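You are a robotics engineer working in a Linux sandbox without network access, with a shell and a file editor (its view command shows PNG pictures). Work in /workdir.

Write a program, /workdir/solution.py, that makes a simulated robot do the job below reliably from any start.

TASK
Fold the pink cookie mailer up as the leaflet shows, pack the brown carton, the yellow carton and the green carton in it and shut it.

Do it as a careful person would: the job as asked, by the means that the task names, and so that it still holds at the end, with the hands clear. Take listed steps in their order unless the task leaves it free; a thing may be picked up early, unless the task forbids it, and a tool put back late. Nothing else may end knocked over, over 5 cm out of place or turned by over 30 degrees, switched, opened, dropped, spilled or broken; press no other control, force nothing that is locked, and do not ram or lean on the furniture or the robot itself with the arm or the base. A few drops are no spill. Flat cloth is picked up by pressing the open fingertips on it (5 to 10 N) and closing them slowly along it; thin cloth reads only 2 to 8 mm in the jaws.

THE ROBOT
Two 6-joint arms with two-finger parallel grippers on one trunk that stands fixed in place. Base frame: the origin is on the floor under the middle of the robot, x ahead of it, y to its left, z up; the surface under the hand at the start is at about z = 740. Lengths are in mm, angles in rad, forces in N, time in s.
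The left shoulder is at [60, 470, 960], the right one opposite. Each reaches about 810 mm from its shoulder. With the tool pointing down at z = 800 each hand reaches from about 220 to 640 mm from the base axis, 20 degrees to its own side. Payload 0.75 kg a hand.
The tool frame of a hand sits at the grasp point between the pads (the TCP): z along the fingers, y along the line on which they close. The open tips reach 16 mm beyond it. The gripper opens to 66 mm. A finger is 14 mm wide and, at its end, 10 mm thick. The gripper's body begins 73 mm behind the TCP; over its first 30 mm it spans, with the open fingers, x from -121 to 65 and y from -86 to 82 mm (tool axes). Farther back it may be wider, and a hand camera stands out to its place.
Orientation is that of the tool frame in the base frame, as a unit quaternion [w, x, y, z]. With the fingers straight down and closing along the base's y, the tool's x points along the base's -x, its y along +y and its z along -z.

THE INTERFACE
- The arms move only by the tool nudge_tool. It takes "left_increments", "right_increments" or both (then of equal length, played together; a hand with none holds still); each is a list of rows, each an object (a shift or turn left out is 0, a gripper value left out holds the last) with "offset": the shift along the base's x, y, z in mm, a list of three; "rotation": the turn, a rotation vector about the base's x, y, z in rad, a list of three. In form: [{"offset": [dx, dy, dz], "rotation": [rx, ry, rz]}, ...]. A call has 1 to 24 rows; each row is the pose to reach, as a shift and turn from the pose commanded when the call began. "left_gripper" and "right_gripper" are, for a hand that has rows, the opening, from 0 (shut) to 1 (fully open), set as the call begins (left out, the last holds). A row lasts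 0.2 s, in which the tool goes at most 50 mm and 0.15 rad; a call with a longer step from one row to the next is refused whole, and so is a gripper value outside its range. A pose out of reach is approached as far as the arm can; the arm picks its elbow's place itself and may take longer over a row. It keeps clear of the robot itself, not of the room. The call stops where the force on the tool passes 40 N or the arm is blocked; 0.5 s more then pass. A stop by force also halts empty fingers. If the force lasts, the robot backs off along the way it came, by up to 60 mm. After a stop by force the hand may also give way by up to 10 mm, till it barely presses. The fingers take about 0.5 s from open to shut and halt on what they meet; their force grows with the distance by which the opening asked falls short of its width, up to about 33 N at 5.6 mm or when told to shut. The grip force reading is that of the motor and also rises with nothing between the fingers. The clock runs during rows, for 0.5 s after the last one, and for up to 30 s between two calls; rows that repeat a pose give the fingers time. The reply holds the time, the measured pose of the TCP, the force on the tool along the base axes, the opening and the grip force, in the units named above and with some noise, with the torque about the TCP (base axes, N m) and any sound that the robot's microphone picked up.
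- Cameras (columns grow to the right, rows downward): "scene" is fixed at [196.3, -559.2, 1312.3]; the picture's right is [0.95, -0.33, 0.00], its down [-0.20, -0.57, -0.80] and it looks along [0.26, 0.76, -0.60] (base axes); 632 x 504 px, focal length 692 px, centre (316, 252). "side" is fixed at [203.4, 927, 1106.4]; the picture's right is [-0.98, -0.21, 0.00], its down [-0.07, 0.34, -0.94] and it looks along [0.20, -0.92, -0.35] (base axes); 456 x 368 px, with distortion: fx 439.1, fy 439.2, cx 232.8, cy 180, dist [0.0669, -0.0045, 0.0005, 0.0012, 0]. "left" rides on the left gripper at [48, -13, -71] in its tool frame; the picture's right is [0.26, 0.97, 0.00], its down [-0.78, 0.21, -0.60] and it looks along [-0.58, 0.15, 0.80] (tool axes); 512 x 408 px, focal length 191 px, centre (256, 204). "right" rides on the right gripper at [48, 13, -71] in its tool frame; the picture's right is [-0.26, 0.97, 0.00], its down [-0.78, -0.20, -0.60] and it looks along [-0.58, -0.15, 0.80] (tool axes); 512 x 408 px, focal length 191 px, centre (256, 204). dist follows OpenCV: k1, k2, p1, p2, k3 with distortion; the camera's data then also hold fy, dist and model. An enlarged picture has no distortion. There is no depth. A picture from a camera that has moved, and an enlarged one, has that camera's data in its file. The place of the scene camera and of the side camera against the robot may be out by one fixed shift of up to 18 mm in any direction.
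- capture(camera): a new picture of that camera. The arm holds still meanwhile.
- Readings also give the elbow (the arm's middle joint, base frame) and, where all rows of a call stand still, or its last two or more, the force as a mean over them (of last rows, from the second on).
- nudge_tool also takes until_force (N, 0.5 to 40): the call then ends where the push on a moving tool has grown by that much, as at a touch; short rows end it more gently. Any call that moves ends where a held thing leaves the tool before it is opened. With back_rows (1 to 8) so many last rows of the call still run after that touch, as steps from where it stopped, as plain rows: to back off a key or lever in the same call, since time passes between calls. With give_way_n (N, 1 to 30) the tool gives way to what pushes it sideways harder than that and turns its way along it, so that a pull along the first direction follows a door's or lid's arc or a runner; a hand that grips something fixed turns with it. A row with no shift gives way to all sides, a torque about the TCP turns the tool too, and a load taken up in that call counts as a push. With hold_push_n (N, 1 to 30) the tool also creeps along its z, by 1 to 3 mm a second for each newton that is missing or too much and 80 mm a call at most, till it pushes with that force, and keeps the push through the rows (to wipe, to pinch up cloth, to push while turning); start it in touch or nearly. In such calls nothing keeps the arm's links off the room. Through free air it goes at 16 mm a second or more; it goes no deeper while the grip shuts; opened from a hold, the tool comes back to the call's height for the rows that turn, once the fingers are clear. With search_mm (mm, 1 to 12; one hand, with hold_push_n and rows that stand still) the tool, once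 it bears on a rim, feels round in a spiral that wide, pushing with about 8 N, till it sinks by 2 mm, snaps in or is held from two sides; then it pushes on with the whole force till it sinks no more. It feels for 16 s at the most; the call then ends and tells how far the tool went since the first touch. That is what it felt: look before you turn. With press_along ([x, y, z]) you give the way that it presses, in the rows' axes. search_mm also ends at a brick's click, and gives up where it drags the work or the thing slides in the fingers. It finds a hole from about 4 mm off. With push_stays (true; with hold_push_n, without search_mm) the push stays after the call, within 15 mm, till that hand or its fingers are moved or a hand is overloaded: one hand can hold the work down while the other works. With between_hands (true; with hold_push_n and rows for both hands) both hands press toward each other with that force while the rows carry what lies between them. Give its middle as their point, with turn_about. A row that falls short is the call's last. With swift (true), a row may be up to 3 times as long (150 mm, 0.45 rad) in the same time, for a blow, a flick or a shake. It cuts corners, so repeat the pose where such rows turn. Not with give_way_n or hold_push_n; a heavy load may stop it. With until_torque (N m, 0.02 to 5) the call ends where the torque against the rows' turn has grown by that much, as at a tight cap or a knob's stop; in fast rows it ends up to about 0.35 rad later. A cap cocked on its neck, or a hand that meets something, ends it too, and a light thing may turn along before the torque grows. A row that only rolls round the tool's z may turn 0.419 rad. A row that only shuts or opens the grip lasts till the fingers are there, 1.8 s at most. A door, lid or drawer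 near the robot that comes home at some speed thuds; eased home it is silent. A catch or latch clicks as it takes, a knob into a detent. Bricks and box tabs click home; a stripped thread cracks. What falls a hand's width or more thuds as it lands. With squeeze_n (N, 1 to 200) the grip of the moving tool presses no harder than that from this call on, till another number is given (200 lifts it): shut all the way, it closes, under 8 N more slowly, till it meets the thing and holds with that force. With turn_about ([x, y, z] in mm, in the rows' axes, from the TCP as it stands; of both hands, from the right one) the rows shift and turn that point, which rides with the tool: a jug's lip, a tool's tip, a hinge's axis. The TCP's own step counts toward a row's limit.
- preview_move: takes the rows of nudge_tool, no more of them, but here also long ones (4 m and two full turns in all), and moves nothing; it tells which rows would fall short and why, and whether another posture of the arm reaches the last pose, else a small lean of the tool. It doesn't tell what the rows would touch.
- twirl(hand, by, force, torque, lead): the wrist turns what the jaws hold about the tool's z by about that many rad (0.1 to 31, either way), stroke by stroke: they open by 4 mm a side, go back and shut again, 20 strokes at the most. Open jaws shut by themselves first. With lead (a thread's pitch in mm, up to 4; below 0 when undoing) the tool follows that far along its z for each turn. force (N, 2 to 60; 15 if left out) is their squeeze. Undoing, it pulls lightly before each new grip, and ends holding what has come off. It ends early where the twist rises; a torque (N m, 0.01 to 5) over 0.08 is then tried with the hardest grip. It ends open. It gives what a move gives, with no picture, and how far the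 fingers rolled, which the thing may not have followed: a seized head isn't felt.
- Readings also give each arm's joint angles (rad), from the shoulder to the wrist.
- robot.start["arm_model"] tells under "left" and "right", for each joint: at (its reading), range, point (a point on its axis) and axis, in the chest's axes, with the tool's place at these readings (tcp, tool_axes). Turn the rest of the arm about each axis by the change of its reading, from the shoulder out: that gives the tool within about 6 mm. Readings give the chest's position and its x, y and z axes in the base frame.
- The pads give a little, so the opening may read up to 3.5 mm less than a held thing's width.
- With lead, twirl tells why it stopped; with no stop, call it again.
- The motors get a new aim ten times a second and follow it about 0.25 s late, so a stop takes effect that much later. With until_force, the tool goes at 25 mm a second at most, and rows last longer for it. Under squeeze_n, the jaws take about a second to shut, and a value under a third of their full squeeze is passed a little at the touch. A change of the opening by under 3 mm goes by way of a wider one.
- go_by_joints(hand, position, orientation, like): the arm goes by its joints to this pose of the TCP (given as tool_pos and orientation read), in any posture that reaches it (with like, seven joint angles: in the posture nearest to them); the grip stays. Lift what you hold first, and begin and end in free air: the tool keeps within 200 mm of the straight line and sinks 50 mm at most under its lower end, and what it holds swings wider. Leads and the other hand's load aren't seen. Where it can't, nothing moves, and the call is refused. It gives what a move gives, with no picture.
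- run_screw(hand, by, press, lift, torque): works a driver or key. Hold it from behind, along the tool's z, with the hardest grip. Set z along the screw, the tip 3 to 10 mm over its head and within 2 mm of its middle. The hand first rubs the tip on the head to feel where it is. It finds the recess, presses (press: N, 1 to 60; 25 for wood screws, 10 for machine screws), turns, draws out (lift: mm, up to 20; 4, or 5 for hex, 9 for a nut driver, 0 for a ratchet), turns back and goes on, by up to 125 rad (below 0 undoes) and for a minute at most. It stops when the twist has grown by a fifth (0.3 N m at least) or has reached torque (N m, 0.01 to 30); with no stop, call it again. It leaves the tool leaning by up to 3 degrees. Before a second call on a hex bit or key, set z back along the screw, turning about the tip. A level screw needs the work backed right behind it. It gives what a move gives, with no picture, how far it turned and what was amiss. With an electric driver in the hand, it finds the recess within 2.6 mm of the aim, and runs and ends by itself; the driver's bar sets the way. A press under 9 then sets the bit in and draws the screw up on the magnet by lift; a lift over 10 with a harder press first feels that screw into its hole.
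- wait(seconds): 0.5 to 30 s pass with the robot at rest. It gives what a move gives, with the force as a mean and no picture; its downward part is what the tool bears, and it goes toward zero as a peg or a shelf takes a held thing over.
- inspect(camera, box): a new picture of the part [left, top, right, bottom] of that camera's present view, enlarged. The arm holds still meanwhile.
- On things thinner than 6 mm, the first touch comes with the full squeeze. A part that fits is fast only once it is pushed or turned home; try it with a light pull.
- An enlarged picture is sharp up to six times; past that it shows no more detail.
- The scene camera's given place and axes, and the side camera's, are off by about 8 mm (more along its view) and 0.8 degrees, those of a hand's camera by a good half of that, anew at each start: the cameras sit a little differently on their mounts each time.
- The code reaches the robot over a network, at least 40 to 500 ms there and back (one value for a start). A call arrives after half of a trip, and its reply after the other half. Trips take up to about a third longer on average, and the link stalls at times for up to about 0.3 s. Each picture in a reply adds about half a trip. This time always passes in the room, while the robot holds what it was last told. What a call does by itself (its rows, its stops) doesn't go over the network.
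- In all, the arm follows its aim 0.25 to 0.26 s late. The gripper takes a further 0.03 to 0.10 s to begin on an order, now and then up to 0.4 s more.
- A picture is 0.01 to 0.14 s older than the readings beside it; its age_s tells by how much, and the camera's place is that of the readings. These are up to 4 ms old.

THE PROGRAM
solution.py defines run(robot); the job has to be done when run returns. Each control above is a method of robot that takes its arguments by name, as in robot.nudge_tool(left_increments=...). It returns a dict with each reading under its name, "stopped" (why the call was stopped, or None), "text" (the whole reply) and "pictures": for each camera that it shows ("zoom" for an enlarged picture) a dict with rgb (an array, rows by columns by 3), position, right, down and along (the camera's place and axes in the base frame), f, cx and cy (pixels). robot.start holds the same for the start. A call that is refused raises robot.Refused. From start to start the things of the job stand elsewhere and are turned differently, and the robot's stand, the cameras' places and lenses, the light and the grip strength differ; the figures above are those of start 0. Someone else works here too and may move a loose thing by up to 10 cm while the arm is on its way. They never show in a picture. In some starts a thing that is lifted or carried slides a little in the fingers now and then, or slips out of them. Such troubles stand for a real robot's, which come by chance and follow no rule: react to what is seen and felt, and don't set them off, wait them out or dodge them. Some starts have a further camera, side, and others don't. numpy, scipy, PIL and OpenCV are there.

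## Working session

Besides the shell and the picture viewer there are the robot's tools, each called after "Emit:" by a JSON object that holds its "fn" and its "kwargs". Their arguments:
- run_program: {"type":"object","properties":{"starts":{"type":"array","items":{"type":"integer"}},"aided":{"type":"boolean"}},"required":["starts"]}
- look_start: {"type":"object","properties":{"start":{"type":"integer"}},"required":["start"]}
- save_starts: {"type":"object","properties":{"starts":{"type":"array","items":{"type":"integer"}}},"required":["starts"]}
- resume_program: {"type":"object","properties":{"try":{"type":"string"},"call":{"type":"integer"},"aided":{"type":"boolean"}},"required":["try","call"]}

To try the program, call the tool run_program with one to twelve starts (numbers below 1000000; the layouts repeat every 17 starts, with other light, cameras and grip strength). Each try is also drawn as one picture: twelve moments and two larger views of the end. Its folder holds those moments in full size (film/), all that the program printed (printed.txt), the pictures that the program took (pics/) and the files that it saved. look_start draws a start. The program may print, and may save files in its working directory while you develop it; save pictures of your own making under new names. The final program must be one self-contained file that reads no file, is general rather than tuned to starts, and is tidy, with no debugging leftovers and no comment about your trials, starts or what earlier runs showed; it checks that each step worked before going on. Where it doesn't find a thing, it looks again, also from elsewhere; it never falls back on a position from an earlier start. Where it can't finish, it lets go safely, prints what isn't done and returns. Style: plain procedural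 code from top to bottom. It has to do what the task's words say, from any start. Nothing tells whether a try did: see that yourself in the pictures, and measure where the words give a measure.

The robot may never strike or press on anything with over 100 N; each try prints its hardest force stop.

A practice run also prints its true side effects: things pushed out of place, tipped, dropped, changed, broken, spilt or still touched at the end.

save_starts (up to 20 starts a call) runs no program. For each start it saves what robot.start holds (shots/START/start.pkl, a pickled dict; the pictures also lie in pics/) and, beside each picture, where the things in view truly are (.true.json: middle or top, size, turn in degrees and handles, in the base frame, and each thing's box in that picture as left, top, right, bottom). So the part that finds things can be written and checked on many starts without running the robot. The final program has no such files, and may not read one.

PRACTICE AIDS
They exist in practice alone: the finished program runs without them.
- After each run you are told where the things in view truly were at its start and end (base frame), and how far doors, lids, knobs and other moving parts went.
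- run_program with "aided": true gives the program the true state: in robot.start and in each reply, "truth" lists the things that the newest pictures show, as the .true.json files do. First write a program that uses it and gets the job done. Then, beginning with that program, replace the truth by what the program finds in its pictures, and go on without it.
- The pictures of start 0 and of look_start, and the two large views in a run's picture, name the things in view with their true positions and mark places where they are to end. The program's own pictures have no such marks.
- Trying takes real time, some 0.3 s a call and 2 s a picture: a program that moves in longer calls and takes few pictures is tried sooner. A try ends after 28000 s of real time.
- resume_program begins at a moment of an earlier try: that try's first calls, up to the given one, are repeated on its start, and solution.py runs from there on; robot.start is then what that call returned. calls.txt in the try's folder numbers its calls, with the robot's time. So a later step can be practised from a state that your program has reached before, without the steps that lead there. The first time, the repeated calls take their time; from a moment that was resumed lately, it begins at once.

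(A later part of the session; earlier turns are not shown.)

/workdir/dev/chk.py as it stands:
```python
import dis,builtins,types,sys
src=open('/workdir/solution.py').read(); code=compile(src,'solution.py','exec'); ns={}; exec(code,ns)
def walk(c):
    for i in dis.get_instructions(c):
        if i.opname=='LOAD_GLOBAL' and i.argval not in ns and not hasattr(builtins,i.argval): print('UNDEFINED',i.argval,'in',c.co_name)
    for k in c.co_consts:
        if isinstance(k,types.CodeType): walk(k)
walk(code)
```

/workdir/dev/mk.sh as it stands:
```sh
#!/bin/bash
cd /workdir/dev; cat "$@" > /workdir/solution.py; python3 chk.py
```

```bash
cd /workdir; grep -v '^      ' runs/102_start8/trace.txt | sed -n '/^10[2-9] /,/^123 /p' | cut -c1-250 | head -24; grep -v '^      ' runs/102_start9/trace.txt | sed -n '/==== slide/,/==== crease/p' | grep -v -E 'look:|press_down|let_go' | sed 's/<raise_front_and_back:[0-9]*//; s/<wrapped:[0-9]*//' | cut -c1-190 | head -75
```

```text
102 t217 take_carton:1373<set_aside:1418 l tip[ 45.5 254.3 244.4] err[ 0.3 -0.9 -1.6] F[ 0.1 -0.2 -0.8] w65.8 r tip[  35.5 -228.9  153.2] err[-23.9  19.   18.5] F[0.6 0.8 2.6] w65.8 
103 t219 take_carton:1373<set_aside:1418 l tip[ 45.5 254.3 244.4] err[ 0.3 -0.9 -1.6] F[ 0.1 -0.8  0. ] w65.8 r tip[  59.6 -247.8  133.4] err[-0.8  0.  -1.7] F[-0.4 -0.1  0.8] w65.8 
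104 t219 take_carton:1374<set_aside:1418 r tip[  60.8 -248.1  110.7] err[ 0.3 -0.3  0.6] F[2.5 0.5 1.3] w65.8 
106 t221 take_carton:1380<set_aside:1418 r tip[  97.3 -229.1   34.7] err[-1.  -0.5 -1.8] F[-6.8 -1.5  1.9] w56.0 
107 t222 settle:350<take_carton:1381 r tip[  98.4 -228.    34.8] err[ 0.1  0.6 -1.7] F[-5.7 -1.3  1.1] w56.0 
108 t222 settle:350<take_carton:1381 r tip[  98.2 -227.6   35.2] err[-0.1  0.9 -1.3] F[ 6.9  2.1 -1.7] w56.0 
109 t223 settle:350<take_carton:1381 r tip[  98.6 -228.7   37.5] err[ 0.3 -0.2  1. ] F[ 2.8  0.7 -2.3] w56.0 
110 t225 take_carton:1382<set_aside:1418 r tip[ 113.4 -222.6   29.9] err[ 3.6  0.2 14.9] F[-10.5  -2.1   8.2] w55.9 
111 t227 take_carton:1383<set_aside:1418 r tip[ 111.5 -221.4   19.1] err[1.9 1.4 4.2] F[ 2.7 -0.3  1. ] w0.0 
112 t228 take_carton:1384<set_aside:1418 r tip[ 111.5 -221.4   19.1] err[1.9 1.4 4.2] F[3.7 0.1 1.8] w0.0 
113 t229 let_go:1662 l tip[ 45.5 254.3 244.4] err[ 0.3 -0.9 -1.6] F[-0.   0.2  0.4] w65.8 
114 t230 let_go:1662 r tip[ 109.5 -221.5   16.7] err[0.  1.3 1.9] F[-1.9 -1.   1.2] w22.0 
115 t232 let_go:1664 r tip[  87.9 -234.8   59.9] err[ 0.6 -0.6  1.7] F[ 7.4  2.2 -1.8] w22.0 
116 t234 let_go:1665 r tip[  89.1 -294.6  241.5] err[ 1.9 -0.4  3.7] F[-0.8 -0.2 -4.2] w22.0 
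117 t240 find_cartons:906<find_cartons:1822 l tip[ 45.5 254.3 244.4] err[ 0.3 -0.9 -1.6] F[-0.4  1.   0.3] w65.8 r tip[-105.7 -370.   249.6] err[58.4 14.7  3.5] F[ 6.  -0.3  1. ] w65.8 
118 t242 find_cartons:906<find_cartons:1822 l tip[ 45.5 254.3 244.4] err[ 0.3 -0.9 -1.6] F[-0.2 -0.4  0.2] w65.8 r tip[-163.8 -386.7  249.9] err[ 1.9 -1.3  3.9] F[ 4.8 -0.8  1. ] w65.8 
122 t244 find_cartons:906<find_cartons:1822 l tip[ 45.5 254.3 244.4] err[ 0.3 -0.9 -1.6] F[ 0.  -0.4  0.2] w65.8 r tip[ -81.  -206.2  249.5] err[ 0.1 -2.   3.5] F[-6.1 -2.  -2.3] w65.8 
==== clear_work_area
124 t257 take_carton:1373<set_aside:1418 l tip[ 45.2 254.  244.4] err[-0.  -1.1 -1.6] F[ 0.5 -0.2 -0.7] w65.8 r tip[  67.4 -280.9  146.1] err[0.3 0.4 1.5] F[-8.  -0.6 -1.2] w65.8 
125 t258 take_carton:1374<set_aside:1418 r tip[  70.4 -281.3  123.3] err[ 3.3 -0.   3.6] F[2.  0.6 1.2] w65.8 
127 t259 take_carton:1380<set_aside:1418 r tip[  92.7 -271.1   42.2] err[ 1.5 -0.2  3.4] F[-9.2 -1.5  0.8] w55.6 
128 t260 settle:350<take_carton:1381 r tip[  92.3 -270.7   39.7] err[1.  0.3 0.9] F[ 4.8  0.2 -0.1] w55.6 
129 t261 settle:350<take_carton:1381 r tip[  92.  -270.4   38.9] err[0.7 0.5 0. ] F[ 9.6  1.  -0.4] w55.6 
130 t262 take_carton:1382<set_aside:1418 r tip[  96.3 -268.1   15.4] err[-2.1 -0.1  0.4] F[-8.8 -0.9  1.4] w55.6 
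==== slide_blank
118 t222 slide_blank:1047 l tip[ 25.2 114.8  74.9] err[-1.7 -1.  -1.5] F[ 0.1 -0.2  1.3] w0.0 r tip[  17.9 -171.4   79.2] err[0.3 0.4 1.3] F[ 2.5  3.3 -1.3] w0.3 
121 t225 slide_blank:1049 l tip[ 28.3 116.1  14.8] err[1.3 0.4 0.5] F[ 0.7 -0.4  1.1] w0.0 r tip[  16.6 -169.9   20. ] err[-1.   1.8  4. ] F[1.9 1.  1.7] w0.3 
122 t227 slide_blank:1050 l tip[ 27.1 116.7   6. ] err[ 0.1  0.9 -0.4] F[ 4.  -6.1  7.6] w0.0 r tip[  16.2 -171.8    7.8] err[-1.4  0.  -0.2] F[-0.4  4.9  7.7] w0.3 
123 t232 slide_blank:1051 l tip[-12.1 230.9   5.9] err[-2.9  5.8 -0.4] F[2.9 1.  7.2] w0.0 r tip[143.2 -34.5   6.1] err[ -7.3 -22.9  -1.9] F[-10.1 -18.8  17.2] w0.3 
124 t234 slide_blank:1051 l tip[-11.7 230.8   6.5] err[-2.5  5.7  0.1] F[2.5 0.7 5.8] w0.0 r tip[152.9 -18.3   5.6] err[ 2.5 -6.6 -2.4] F[-10.6 -20.3  16.9] w0.3 
125 t235 slide_blank:1052 l tip[ -8.5 224.7  17.6] err[ 0.6 -0.3  1.2] F[ 2.7 -1.  -3.1] w0.0 r tip[148.8 -10.1  16.9] err[-1.8  1.3 -1.1] F[ 3.3  6.3 -3.2] w0.3 
126 t236 slide_blank:1054 l tip[ 19.8 116.3  96.4] err[-1.7  0.1 -0. ] F[-0.8  0.2 -2.8] w0.0 r tip[  24.2 -166.7   98.7] err[0.8 2.4 0.7] F[-0.2  0.5 -1.6] w0.3 
==== slide_blank
132 t247 slide_blank:1047 l tip[ 23.5 116.   77.2] err[0.1 0.4 0.8] F[-2.7  2.8  1.4] w0.0 r tip[  27.2 -168.6   78.3] err[0.1 2.2 2. ] F[1.  0.2 1.1] w0.0 
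135 t250 slide_blank:1049 l tip[ 23.1 117.   14.4] err[-0.2  1.3  0. ] F[-1.7 -0.5  1.7] w0.0 r tip[  27.3 -170.6   15.5] err[0.2 0.2 1.2] F[-0.6 -0.8  2.6] w0.0 
136 t252 slide_blank:1050 l tip[ 24.  116.7   5.9] err[ 0.6  1.  -0.4] F[ 2.4 -5.2  9.4] w0.0 r tip[  26.4 -171.4    6.3] err[-0.6 -0.6 -0. ] F[ 3.3  3.3 10.8] w0.0 
137 t255 slide_blank:1051 l tip[ 21.9 146.5   5.7] err[-0.3  6.4 -0.6] F[2.8 1.1 5.8] w0.0 r tip[  89.1 -145.2    5.4] err[ 1.6 -5.  -0.9] F[-9.6 -8.6 13.6] w0.0 
138 t256 slide_blank:1052 l tip[ 22.  139.1  16.8] err[-0.1 -0.9  0.4] F[ 1.6 -0.9 -3.7] w0.0 r tip[  88.3 -137.4   17.9] err[0.8 2.8 1.6] F[ 7.1  4.5 -3.1] w0.0 
139 t258 slide_blank:1054 l tip[ 20.9 115.9  95.9] err[-0.6 -0.3 -0.5] F[ 0.1  0.6 -2.1] w0.0 r tip[  28.1 -169.6   96. ] err[-0.7  1.8 -0.4] F[-1.4  0.4 -3.4] w0.0 
==== raise_front_and_back
155 t277 scoop_front:1070 r tip[-87.  -44.9  79.5] err[ 1.7 -0.4  3.3] F[-4.1 -3.7  1.5] w66.0 
156 t280 scoop_front:1071 r tip[-83.4 -44.8  16.6] err[ 1.1 -0.3  3.4] F[-4.2 -3.7  1.9] w66.0 
157 t281 scoop_front:1072 r tip[-83.4 -44.6   9.8] err[ 0.1 -0.2  0.6] F[-3.9 -3.6  1.9] w66.0 
158 t282 scoop_front:1075 r tip[-82.5 -45.5   6.2] err[ 1. -1. -1.] F[ 0.3  1.6 10.5] w65.9 
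159 t284 scoop_front:1076 l tip[25.3  7.   6.2] err[-1.2  2.8 -2.8] F[10.3 -2.  13.8] w0.3 r tip[-78.  -45.5   6.4] err[-1.4 -1.1 -0.9] F[-3.9  3.4 23.1] w66.0 
160 t288 scoop_front:1080 l tip[27.3  7.4  6.9] err[ 0.7  3.2 -2.1] F[1.9 2.2 5.6] w0.3 r tip[-36.6 -49.7  57.2] err[ 7.2 -5.1 -1. ] F[-5.4 -3.7  1.3] w66.0 
161 t291 scoop_front:1082 l tip[21.   7.2  6. ] err[-5.5  2.9 -3.1] F[ 6.4 -2.2 13.7] w0.3 r tip[  9.5 -58.7  39.8] err[ 14.9 -14.1  -1.3] F[-7.4 -5.   2. ] w66.0 
162 t294 scoop_front:1083 l tip[24.   7.5  6.9] err[-2.5  3.3 -2.2] F[-1.8  0.5  5.1] w0.3 r tip[-77.2 -43.  102.9] err[-0.4  1.6 -3.3] F[ 0.3 -0.1 -3.5] w66.0 
167 t301 scoop_front:1070 r tip[-89.4 -44.3  77.1] err[-0.7  0.2  0.9] F[-3.6 -3.   1. ] w66.0 
168 t304 scoop_front:1071 r tip[-83.4 -43.8  14.3] err[1.  0.6 1.1] F[-5.  -3.2  1.8] w66.0 
169 t305 scoop_front:1072 r tip[-83.3 -44.2   9.3] err[0.1 0.2 0. ] F[-3.8 -2.7  1.7] w66.0 
170 t307 scoop_front:1078 l tip[23.4  7.5  7.1] err[-2.8  3.3 -2. ] F[ 8.5 -1.8 10.6] w0.3 r tip[-75.1 -48.6   6.2] err[ 1.3 -4.1 -2. ] F[-10.   -2.2   3.8] w66.0 
171 t310 scoop_front:1080 l tip[25.5  8.2  6.8] err[-0.8  3.9 -2.3] F[1.6 4.8 7.2] w0.3 r tip[-41.9 -51.4  51.1] err[ 2.  -6.8 -4.9] F[-11.6  -6.6   2. ] w66.0 
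172 t313 scoop_front:1082 l tip[22.2  7.   6.2] err[-4.   2.8 -2.9] F[ 8.4  0.1 12. ] w0.3 r tip[  0.4 -49.8  42.9] err[ 6.  -5.4  1.6] F[-13.3  -2.9   4. ] w66.0 
173 t316 scoop_front:1083 l tip[24.7  5.7  7.8] err[-1.5  1.5 -1.3] F[-2.8  1.9  4. ] w0.3 r tip[-77.1 -44.3 103.7] err[-0.4  0.2 -2.5] F[ 0.3  0.1 -1.9] w66.0 
178 t324 scoop_front:1070 r tip[-89.  -44.6  76.9] err[-0.3 -0.   0.7] F[-6.9 -2.2  0.4] w66.0 
179 t326 scoop_front:1071 r tip[-68.2 -44.4  39. ] err[ 0.2  0.1 -0.1] F[-7.1 -3.   1.6] w66.0 
180 t327 scoop_front:1072 r tip[-65.7 -43.9  35.3] err[1.7 0.6 0.2] F[-7.6 -2.9  1.7] w66.0 
181 t328 settle:350<scoop_front:1073 r tip[-69.2 -45.8  31.9] err[-1.7 -1.3 -3.1] F[ 8.2  3.9 -2.6] w66.0 
182 t329 settle:350<scoop_front:1073 r tip[-68.2 -45.5  35.4] err[-0.8 -1.   0.3] F[-3.8 -1.6 -0.4] w66.0 
183 t329 settle:350<scoop_front:1073 r tip[-68.1 -45.   35.4] err[-0.7 -0.4  0.3] F[-4.7 -1.3  1.4] w66.0 
184 t331 scoop_front:1078 l tip[8.1 7.8 6.6] err[-3.2  3.7 -2.5] F[ 6.6 -3.   8.1] w0.3 r tip[-55.  -48.8  39. ] err[ 5.3 -4.3  4.9] F[-10.1  -2.7   3.3] w66.0 
185 t335 scoop_front:1080 l tip[8.1 8.2 6.6] err[-3.1  4.1 -2.5] F[-0.4 -0.9  7.7] w0.3 r tip[-42.  -48.4  45.8] err[ 1.8 -3.9 -0.4] F[-11.7  -4.4   1.4] w66.0 
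186 t337 scoop_front:1082 l tip[7.4 8.1 6.6] err[-3.8  4.1 -2.5] F[ 4.4 -1.   9.2] w0.3 r tip[-21.7 -48.2  46.6] err[-16.1  -3.8   5.4] F[-12.7  -2.    2.8] w66.0 right hand out of reach, ap
187 t338 scoop_front:1083 l tip[8.2 8.  6.5] err[-3.   4.  -2.6] F[1.4 1.1 9.4] w0.3 r tip[-19.  -47.9  50.1] err[ 57.5  -3.5 -56.1] F[-12.8  -3.8  -0.5] w66.0 right hand out of reach, appro
192 t344 raise_front_and_back:1111 r tip[-21.  -70.5  26.1] err[ 54.7  -8.  -62.1] F[-6.7 -2.4  1.2] w66.0 right hand out of reach, approached as far as the arm can: row 10 (row 10: joint 2 
193 t345 raise_front_and_back:1112 r tip[-21.5 -71.   16.8] err[ 54.3  -8.7 -17.4] F[-0.5  0.3  3.2] w66.0 right hand out of reach, approached as far as the arm can: row 2 (row 2: joint 2 at
194 t346 raise_front_and_back:1113 l tip[8.5 7.9 6.4] err[-2.9  4.2 -2.7] F[-0.5  2.4  7.7] w0.3 r tip[-22.5 -71.4  10.8] err[  0.3  -9.1 -17.4] F[5.4 2.3 4.8] w66.0 right hand out of reach,
195 t348 raise_front_and_back:1114 r tip[-49.  -73.4  11.5] err[  1.6 -11.  -16.7] F[ 9.4  2.8 -1.9] w0.0 
==== raise_front_and_back
218 t383 scoop_front:1070 r tip[-87.8 -48.6  67.5] err[-0.1 -3.7 -8.5] F[-5.6 -1.5  0.2] w65.6 
219 t385 scoop_front:1071 r tip[-71.2 -47.9  25.2] err[ 0.8 -3.1 -8.4] F[-5.1 -2.7  2.3] w65.6 
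220 t386 scoop_front:1072 r tip[-68.8 -47.2  23.4] err[ 2.1 -2.3 -6.1] F[-0.4 -1.   0.6] w65.6 
221 t387 settle:350<scoop_front:1073 r tip[-74.2 -45.7  26.5] err[-3.2 -0.8 -3. ] F[ 6.7  2.2 -2.8] w65.6 
222 t388 settle:350<scoop_front:1073 r tip[-72.4 -43.4  32. ] err[-1.3  1.5  2.5] F[-5.9 -2.9  1. ] w65.6 
223 t389 settle:350<scoop_front:1073 r tip[-70.3 -44.2  29.1] err[ 0.7  0.6 -0.4] F[-6.4 -2.2  2.6] w65.6 
224 t390 scoop_front:1078 l tip[19.  11.9  6.2] err[-5.5  4.6 -2.9] F[ 9.   1.1 25.6] w0.2 r tip[-56.6 -50.3  29.9] err[ 7.2 -5.5  1.4] F[-8.1 -1.7  2.7] w65.8 
225 t394 scoop_front:1080 l tip[18.9 11.6  6.2] err[-5.7  4.3 -2.9] F[ 3.6  1.  22.1] w0.2 r tip[-38.8 -50.7  42.9] err[ 4.1 -5.8 -3.1] F[-9.6 -3.8  1.7] w65.8 
226 t396 scoop_front:1082 l tip[18.4 11.7  6.2] err[-6.1  4.4 -3. ] F[12.3 -2.1 21.5] w0.2 r tip[ -2.6 -48.8  40.8] err[ 2.1 -3.9 -0.2] F[-13.3  -1.6   3.1] w65.9 
227 t400 scoop_front:1083 l tip[19.  11.5  6.4] err[-5.6  4.2 -2.7] F[-1.1  2.  12.6] w0.2 r tip[-77.2 -45.4 102.5] err[-1.4 -0.5 -3.5] F[ 0.2  0.2 -2.2] w65.4 
232 t406 raise_front_and_back:1111 r tip[-75.1 -62.4  88.7] err[ 0.6 -0.1  0.5] F[-6.8 -3.5  0.4] w65.4 
233 t408 raise_front_and_back:1112 r tip[-74.4 -62.2  34.9] err[1.4 0.1 0.6] F[ 1.2 -0.2  1.2] w65.4 
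234 t410 raise_front_and_back:1113 l tip[19.4 11.4  6.3] err[-5.2  4.1 -2.8] F[-0.9  1.9 11.8] w0.2 r tip[-23.6 -60.4  28.4] err[-0.9  2.   0.2] F[-11.1  -4.    2. ] w66.0 
235 t412 raise_front_and_back:1114 r tip[-50.3 -54.5  30.2] err[0.3 7.8 1.9] F[11.6  9.  -2.2] w3.5 
236 t414 lift_off:953 l tip[17.8 13.6 13.5] err[-6.7  6.1 -5.6] F[ 1.7 -3.9 -2.8] w0.2 
237 t415 lift_off:954 l tip[19.  13.4 82.5] err[-5.5  5.9 -6.6] F[-1.   1.  -2.4] w0.2 
238 t421 raise_front_and_back:1117 l tip[ 66.9 134.1 221.3] err[-17.9 -18.8 -24.8] F[-0.5 -0.2 -3.2] w0.2 
239 t422 raise_front_and_back:1117 l tip[ 79.9 159.6 242.3] err[-5.9  5.9 -3.7] F[ 0.6  0.1 -3.3] w0.2 
240 t423 seat:966 r tip[-52.1 -57.   29.4] err[-1.4  5.3  1.1] F[-5.7 -1.9  9.6] w2.7 
241 t426 carry:976 r tip[-40.8 -53.6  32.2] err[3.1 3.5 3.9] F[ 4.1  5.4 -0.3] w2.7 
242 t428 carry:976 r tip[-43.1 -53.1  31.7] err[0.9 4.2 3.4] F[ 1.2  5.1 -0.4] w2.7 
252 t443 raise_front_and_back:1133 l tip[86.3 60.4  4.4] err[-4.4 -2.8 -4.5] F[ 1.1 -0.4 16.5] w0.0 r tip[ 27.4 -55.  130.1] err[-32.    2.3  -0.9] F[-6.3 -7.4  8.4] w4.3 
253 t445 raise_front_and_back:1133 l tip[86.9 61.3  4.4] err[-3.9 -1.8 -4.5] F[ 6.7 -3.5 16.5] w0.0 r tip[ 47.1 -56.1 132. ] err[-11.8   1.4   1. ] F[-10.8  -9.1  14.7] w4.4 
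254 t447 lift_off:953 l tip[84.8 64.2  8.4] err[ -5.8   1.  -10.5] F[13.8 -6.3 -9.3] w0.0 
255 t448 lift_off:954 l tip[84.7 67.5 16.4] err[ -5.8   4.3 -12.5] F[10.5 -1.3 -8.4] w0.0 
256 t450 raise_front_and_back:1135 l tip[129.  218.1 118.6] err[-1.5 -1.8 -1.4] F[ 6.4 -0.8 -1.4] w0.0 
257 t454 raise_front_and_back:1138 r tip[136.3 -56.7  97.5] err[-0.9  0.7 -2.3] F[-2.2 -3.5  5.4] w2.7 
258 t459 raise_front_and_back:1139 r tip[ -6.9 -53.9 109.2] err[0.2 3.4 2.2] F[-0.1  0.9  3.4] w2.7 
259 t461 carry:976 r tip[-16.3 -55.7 102.8] err[-0.5  1.7  1.4] F[-3.8 -4.6  1.8] w2.7 
```

```bash
cd /workdir; ls; wc -l f/*.py; cat mk.sh; cat f/p1_arms.py
```

```text
__pycache__
dev
f
mk.sh
pics
runs
shots
solution.py
start0
sub.py
v
  109 f/dev.py
  362 f/p1_arms.py
  166 f/p2_model.py
  330 f/p3_calib.py
   63 f/p4_look.py
  389 f/p5_fold.py
  148 f/p6_pack.py
  194 f/p7_shut.py
   65 f/p8_run.py
 1826 total
#!/bin/bash
# mk.sh [VISION=0/1] [RESUME path or -] [STOP step]   ;  mk.sh final
cd /workdir; cat f/p?_*.py > solution.py
if [ "$1" != final ]; then
  R=None; [ -n "$2" ] && [ "$2" != - ] && R="'/workdir/runs/$2'"
  echo -e "\nVISION, RESUME, STOP = ${1:-0}, $R, '$3'" >> solution.py; cat f/dev.py >> solution.py
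fi
python3 dev/chk.py
"""Folds the pink cookie mailer, packs the three cartons in it and shuts it.

The program looks at the mailer, takes the next step that it still needs, and looks again.

Lengths are in mm, forces in N, angles in degrees and joint angles in rad. The mailer's frame
stands on the table under the middle of its floor: u toward the lid, v to the left, z up.
A waypoint is (place of the TCP, tool axes, force to exert), all in the base frame.
"""
import itertools
import math
from types import SimpleNamespace

import cv2
import numpy as np
from scipy.optimize import least_squares
from scipy.spatial.transform import Rotation

HANDS = ("left", "right")
SIDE = {"left": 1, "right": -1}
OTHER = {"left": "right", "right": "left"}
TABLE = 740.0
OPEN = 66.0
UP = np.array([0.0, 0.0, 1.0])
ZERO = np.zeros(3)
TIP = np.array([0.0, 0.0, 14.0])
FINGERS_DOWN = np.diag([-1.0, 1.0, -1.0])

job = SimpleNamespace()
arms = {hand: SimpleNamespace() for hand in HANDS}


class Trouble(Exception):
    """A step can't go on as planned."""


def need(ok, why):
    if not ok:
        raise Trouble(why)


# ---------------------------------------------------------------- geometry

def vec(*values):
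    return np.array(values, float)


def norm(v):
    return float(np.linalg.norm(v))


def sin(angle):
    return math.sin(math.radians(angle))


def cos(angle):
    return math.cos(math.radians(angle))


def wrap(angle, period=360):
    return (angle + period / 2) % period - period / 2


def rotation(v):
    x, y, z = v
    angle = math.sqrt(x * x + y * y + z * z) + 1e-12
    k = np.array([[0, -z, y], [z, 0, -x], [-y, x, 0]]) / angle
    return np.eye(3) + math.sin(angle) * k + (1 - math.cos(angle)) * k @ k


def rotvec(axes):
    return Rotation.from_matrix(axes).as_rotvec()


def rx(angle):
    return rotation([math.radians(angle), 0, 0])


def ry(angle):
    return rotation([0, math.radians(angle), 0])


def rz(angle):
    return rotation([0, 0, math.radians(angle)])


def tool_axes(hand, back, out, roll):
    """Fingers down, rolled, then the wrist leant out to its own side and back from the robot."""
    return ry(back) @ rx(-SIDE[hand] * out) @ rz(SIDE[hand] * roll) @ FINGERS_DOWN


def tip_corner(axes, toward):
    """The corner of the shut fingertips that leads in a direction, in tool axes."""
    x, y, _ = toward @ axes
    return vec(7 * np.sign(x) * (abs(x) > 0.03), 9.7 * np.sign(y) * (abs(y) > 0.03), 14)


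# ---------------------------------------------------------------- the arms

JOINTS = [0, 1, 3, 4, 5, 6]
FRICTION = vec(3.2, 8.3, 7.3, 3.5, 4.3, 3) * 1e-3    # rad by which a joint trails its command
SAG = vec(0, 3.1, 2.6, 14, 9, 0) * 1e-3              # rad per N m of the arm's own weight
GIVE = vec(8, 3.5, 3.5, 8, 6.5, 15) * 1e-6           # rad per N mm of outer load
MASSES = vec(0.8, 0.35, 0.4, 0.12, 0.55)


def chain(hand, q):
    """The TCP, the tool axes, and each joint's axis and point, at these joint angles."""
    at, axes, points, tcp, tool = arms[hand].model
    turn, shift = np.eye(3), job.chest
    joint_axes, joint_points = [], []
    for angle, axis, point in zip(q - at, axes, points):
        joint_axes.append(turn @ axis)
        joint_points.append(turn @ point + shift)
        step = rotation(axis * angle)
        shift = shift + turn @ (point - step @ point)
        turn = turn @ step
    return turn @ tcp + shift, turn @ tool, np.array(joint_axes), np.array(joint_points)


def jacobian(hand, q):
    place, axes, joint_axes, points = chain(hand, q)
    return place, axes, np.vstack([np.cross(joint_axes, place - points).T, joint_axes.T])


def slack(hand, q):
    """How far a command has to lead the joints: against weight, and either way against friction."""
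    place, axes, joint_axes, points = chain(hand, q)
    centres = np.vstack([(points[1:4] + points[2:5]) / 2, points[5], place + axes @ vec(-12, 0, -115)])
    torque = np.zeros(6)
    for j in range(1, 6):
        lever = centres[j - 1:] - points[j]
        moment = joint_axes[j, 0] * lever[:, 1] - joint_axes[j, 1] * lever[:, 0]
        torque[j] = moment @ MASSES[j - 1:] * 9.81e-3
    return SAG * torque, FRICTION + vec(0, 1.6e-3 * abs(torque[1]), 0, 0, 0, 0)


def true_pose(hand, q, fix=None):
    """Where the tool truly is. fix: offsets of the joints, the camera's mount and the shoulder."""
    fix = arms[hand].fix if fix is None else fix
    place, axes = chain(hand, q + fix[:6])[:2]
    return place + fix[12:], axes


def joints_for(hand, place, axes, q):
    """The joint readings, near q, at which the tool truly has this pose."""
    fix = arms[hand].fix
    q = q + fix[:6]
    for _ in range(40):
        now, now_axes, jac = jacobian(hand, q)
        error = np.r_[place - fix[12:] - now, 200 * rotvec(axes @ now_axes.T)]
        if norm(error) < 0.02:
            break
        jac[3:] *= 200
        step = np.linalg.solve(jac.T @ jac + 10 * np.eye(6), jac.T @ error)
        q = q + step * min(1, 0.4 / np.abs(step).max())
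    return q - fix[:6]


def posture(hand, place, axes):
    """Joint readings for a pose, elbow bent and wrist not flipped; None if it is out of reach."""
    arm = arms[hand]
    upright = arm.q * vec(1, 1, 1, 0, 0, 0) + vec(0, 0, 0, 0, 1.3, arm.q[0])
    for seed in (arm.q, None):
        seed = joints_for(hand, place, FINGERS_DOWN, upright) if seed is None else seed
        q = joints_for(hand, place, axes, seed)
        if q[4] < 0:
            flipped = q * vec(1, 1, 1, 1, -1, 1) + vec(0, 0, 0, math.pi, 0, math.pi)
            q = joints_for(hand, place, axes, flipped)
        q = wrap(q, 2 * math.pi)
        inside = (q > arm.limits[:, 0] + 0.05).all() and (q < arm.limits[:, 1] - 0.03).all()
        if inside and q[2] > 0.25 and q[4] > 0 and norm(true_pose(hand, q)[0] - place) < 0.2:
            return q
    return None


def read_joints(hand):
    return np.array(job.reading[hand + "_joint angles"])[JOINTS]


def read_pose(hand):
    w, x, y, z = job.reading[hand + "_orientation"]
    return np.array(job.reading[hand + "_tool_pos"], float), Rotation.from_quat([x, y, z, w]).as_matrix()


def measured(hand):
    return true_pose(hand, read_joints(hand))


def width(hand):
    return job.reading[hand + "_grip_width"]


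def call(control, **arguments):
    try:
        reply = getattr(job.robot, control)(**arguments)
    except job.robot.Refused as refusal:
        raise Trouble(f"{control} was refused: {refusal}")
    if "left_tool_pos" in reply:
        job.reading = reply
    return reply


def take_up_from_here():
    """After a stop the robot's command is the pose that it stands in."""
    for hand, arm in arms.items():
        arm.sent, arm.q = read_pose(hand), read_joints(hand)
        arm.aim = (*measured(hand), ZERO)
        arm.lead, arm.bend = np.zeros(6), np.zeros(6)


def set_up(robot):
    job.robot, job.reading = robot, robot.start
    job.chest = np.array(robot.start["chest position"], float)
    job.cameras = dict(robot.start["pictures"])
    for hand, arm in arms.items():
        model = robot.start["arm_model"][hand]
        axes = np.array(model["axis"])[JOINTS]
        left, _, right = np.linalg.svd(np.array(model["tool_axes"]).T)
        arm.model = (np.array(model["at"])[JOINTS], axes / np.linalg.norm(axes, axis=1)[:, None],
                     np.array(model["point"])[JOINTS], np.array(model["tcp"]), left @ right)
        arm.limits = np.array(model["range"])[JOINTS]
        place, tool = read_pose(hand)
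        camera = job.cameras[hand]
        arm.mount = (tool.T @ (camera["position"] - place), camera_axes(camera) @ tool)
        arm.fix, arm.offset, arm.opening = np.zeros(15), UP.copy(), OPEN
    take_up_from_here()


# ---------------------------------------------------------------- moving

def line(start, end, step=30, count=None, turn=0.12):
    """Waypoints from one to another, the first left out."""
    (p0, a0, f0), (p1, a1, f1) = start, end
    spin = rotvec(a1 @ a0.T)
    length = norm(p1 - p0) + 0.7 * norm(f1 - f0)
    count = count or max(1, math.ceil(length / step), math.ceil(norm(spin) / turn))
    return [(p0 + (p1 - p0) * k, rotation(spin * k) @ a0, f0 + (f1 - f0) * k)
            for k in np.arange(1, count + 1) / count]


def through(hand, waypoints, step):
    path, last = [], arms[hand].aim
    for waypoint in waypoints if isinstance(waypoints, list) else [waypoints]:
        path += line(last, waypoint, step)
        last = waypoint
    return path


def commands(hand, path):
    """Poses to command so that the soft arm follows a path, and whether it ends with a slow move."""
    arm, poses = arms[hand], []
    bent, travel = arm.q + arm.bend, np.zeros(6)
    for place, axes, force in path:
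        arm.q = joints_for(hand, place + arm.offset, axes, arm.q)
        arm.bend = GIVE * (jacobian(hand, arm.q)[2].T @ np.r_[force, np.cross(axes @ TIP, force)])
        step = arm.q + arm.bend - bent
        bent = bent + step
        arm.lead = np.clip(arm.lead + step / 0.0015, -1, 1)
        sag, friction = slack(hand, arm.q)
        poses.append((*chain(hand, bent + sag + friction * arm.lead)[:2], ZERO))
        travel = np.where(travel * step >= 0, travel + step, step)
    arm.aim = path[-1]
    return poses, np.abs(step).max() < 0.02 and (np.abs(travel[:3]) > 0.002).any()


def send(rows, grips, options):
    """Plays rows of commanded poses in calls of the length allowed; returns the last reply."""
    for first in range(0, max(map(len, rows.values())), 24):
        arguments = dict(options)
        for hand, poses in rows.items():
            poses = poses[first:first + 24]
            place, axes = arms[hand].sent[:2]
            arguments[hand + "_increments"] = [
                {"offset": (p - place).tolist(), "rotation": rotvec(a @ axes.T).tolist()} for p, a, _ in poses]
            if hand in grips:
                arguments[hand + "_gripper"] = grips[hand] / OPEN
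        reply = call("nudge_tool", **arguments)
        for hand, poses in rows.items():
            arms[hand].sent = poses[first:first + 24][-1][:2]
        if reply["stopped"]:
            break
    return reply


def play(paths, grips=None, free=False, again=True, **options):
    """Moves the hands along their paths together. free: they touch nothing, so what is missed is learnt."""
    grips = grips or {}
    count = max(map(len, paths.values()))
    paths = {hand: path + [path[-1]] * (count - len(path)) for hand, path in paths.items()}
    plans = {hand: commands(hand, path) for hand, path in paths.items()}
    rows = {hand: [(*arms[hand].sent, ZERO)] for hand in paths}
    for i in range(count):
        parts = max(len(line(rows[hand][-1], plans[hand][0][i], 48, turn=0.145)) for hand in paths)
        for hand in paths:
            rows[hand] += line(rows[hand][-1], plans[hand][0][i], count=parts)
    for hand, opening in grips.items():
        arms[hand].opening = opening
    reply = send({hand: poses[1:] for hand, poses in rows.items()}, grips, options)
    if reply["stopped"]:
        rest = {hand: paths.get(hand, [arms[hand].aim]) for hand in HANDS}
        take_up_from_here()
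        need(again and "left the tool" in reply["stopped"] and not job.carrying, reply["stopped"])
        misses = [sum(norm(paths[hand][i][0] - measured(hand)[0]) for hand in paths) for i in range(count)]
        done = int(np.argmin(misses))
        rest = {hand: path[min(done, len(path) - 1):] + path[-1:] for hand, path in rest.items()}
        return play(rest, grips, False, False, **options)
    for hand, (_, slow) in plans.items():
        arm = arms[hand]
        if free and slow and not arm.aim[2].any():
            miss = np.clip(arm.aim[0] - measured(hand)[0], -4, 4)
            arm.offset = np.clip(arm.offset + 0.5 * miss, -12, 12)
    return reply


def move(hand, waypoints, step=30, grip=None, **options):
    return play({hand: through(hand, waypoints, step)}, {} if grip is None else {hand: grip}, **options)


def move_both(waypoints, step, **options):
    return play({hand: through(hand, waypoints[hand], step) for hand in HANDS}, **options)


def set_grip(hand, opening, **options):
    return play({hand: [arms[hand].aim]}, {hand: opening}, **options)


def swing(goals, grips=None):
    """Takes hands through free air to their goals, all joints turning evenly."""
    paths = {}
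    for hand, goal in goals.items():
        start, end = arms[hand].q, posture(hand, *goal[:2])
        need(end is not None, f"the {hand} hand can't reach {np.round(goal[0])}")
        probe = [(*true_pose(hand, start + (end - start) * k), ZERO) for k in np.linspace(0, 1, 7)]
        pace = max(max(norm(b[0] - a[0]) / 44, norm(rotvec(b[1] @ a[1].T)) / 0.13)
                   for a, b in zip(probe, probe[1:]))
        count = max(1, math.ceil(6 * pace), math.ceil(np.abs(end - start).max() / 0.16))
        paths[hand] = [(*true_pose(hand, start + (end - start) * k), ZERO)
                       for k in np.arange(1, count + 1) / count]
    play(paths, grips, free=True)


def settle(hand):
    """Corrects the command till the tool stands within a millimetre of its aim."""
    arm = arms[hand]
    for _ in range(3):
        miss = arm.aim[0] - measured(hand)[0]
        if norm(miss) < 1:
            break
        arm.offset = np.clip(arm.offset + 0.7 * miss, -14, 14)
        play({hand: [arm.aim]})


def shifted(waypoint, u=0, v=0, z=0, back=0):
    """A waypoint without force, shifted along the mailer's axes and back along the fingers."""
    place, axes, _ = waypoint
    return place + job.axes @ vec(u, v, z) - back * axes[:, 2], axes, ZERO


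def pressing(waypoint, force):
    return waypoint[0], waypoint[1], -force * UP
```

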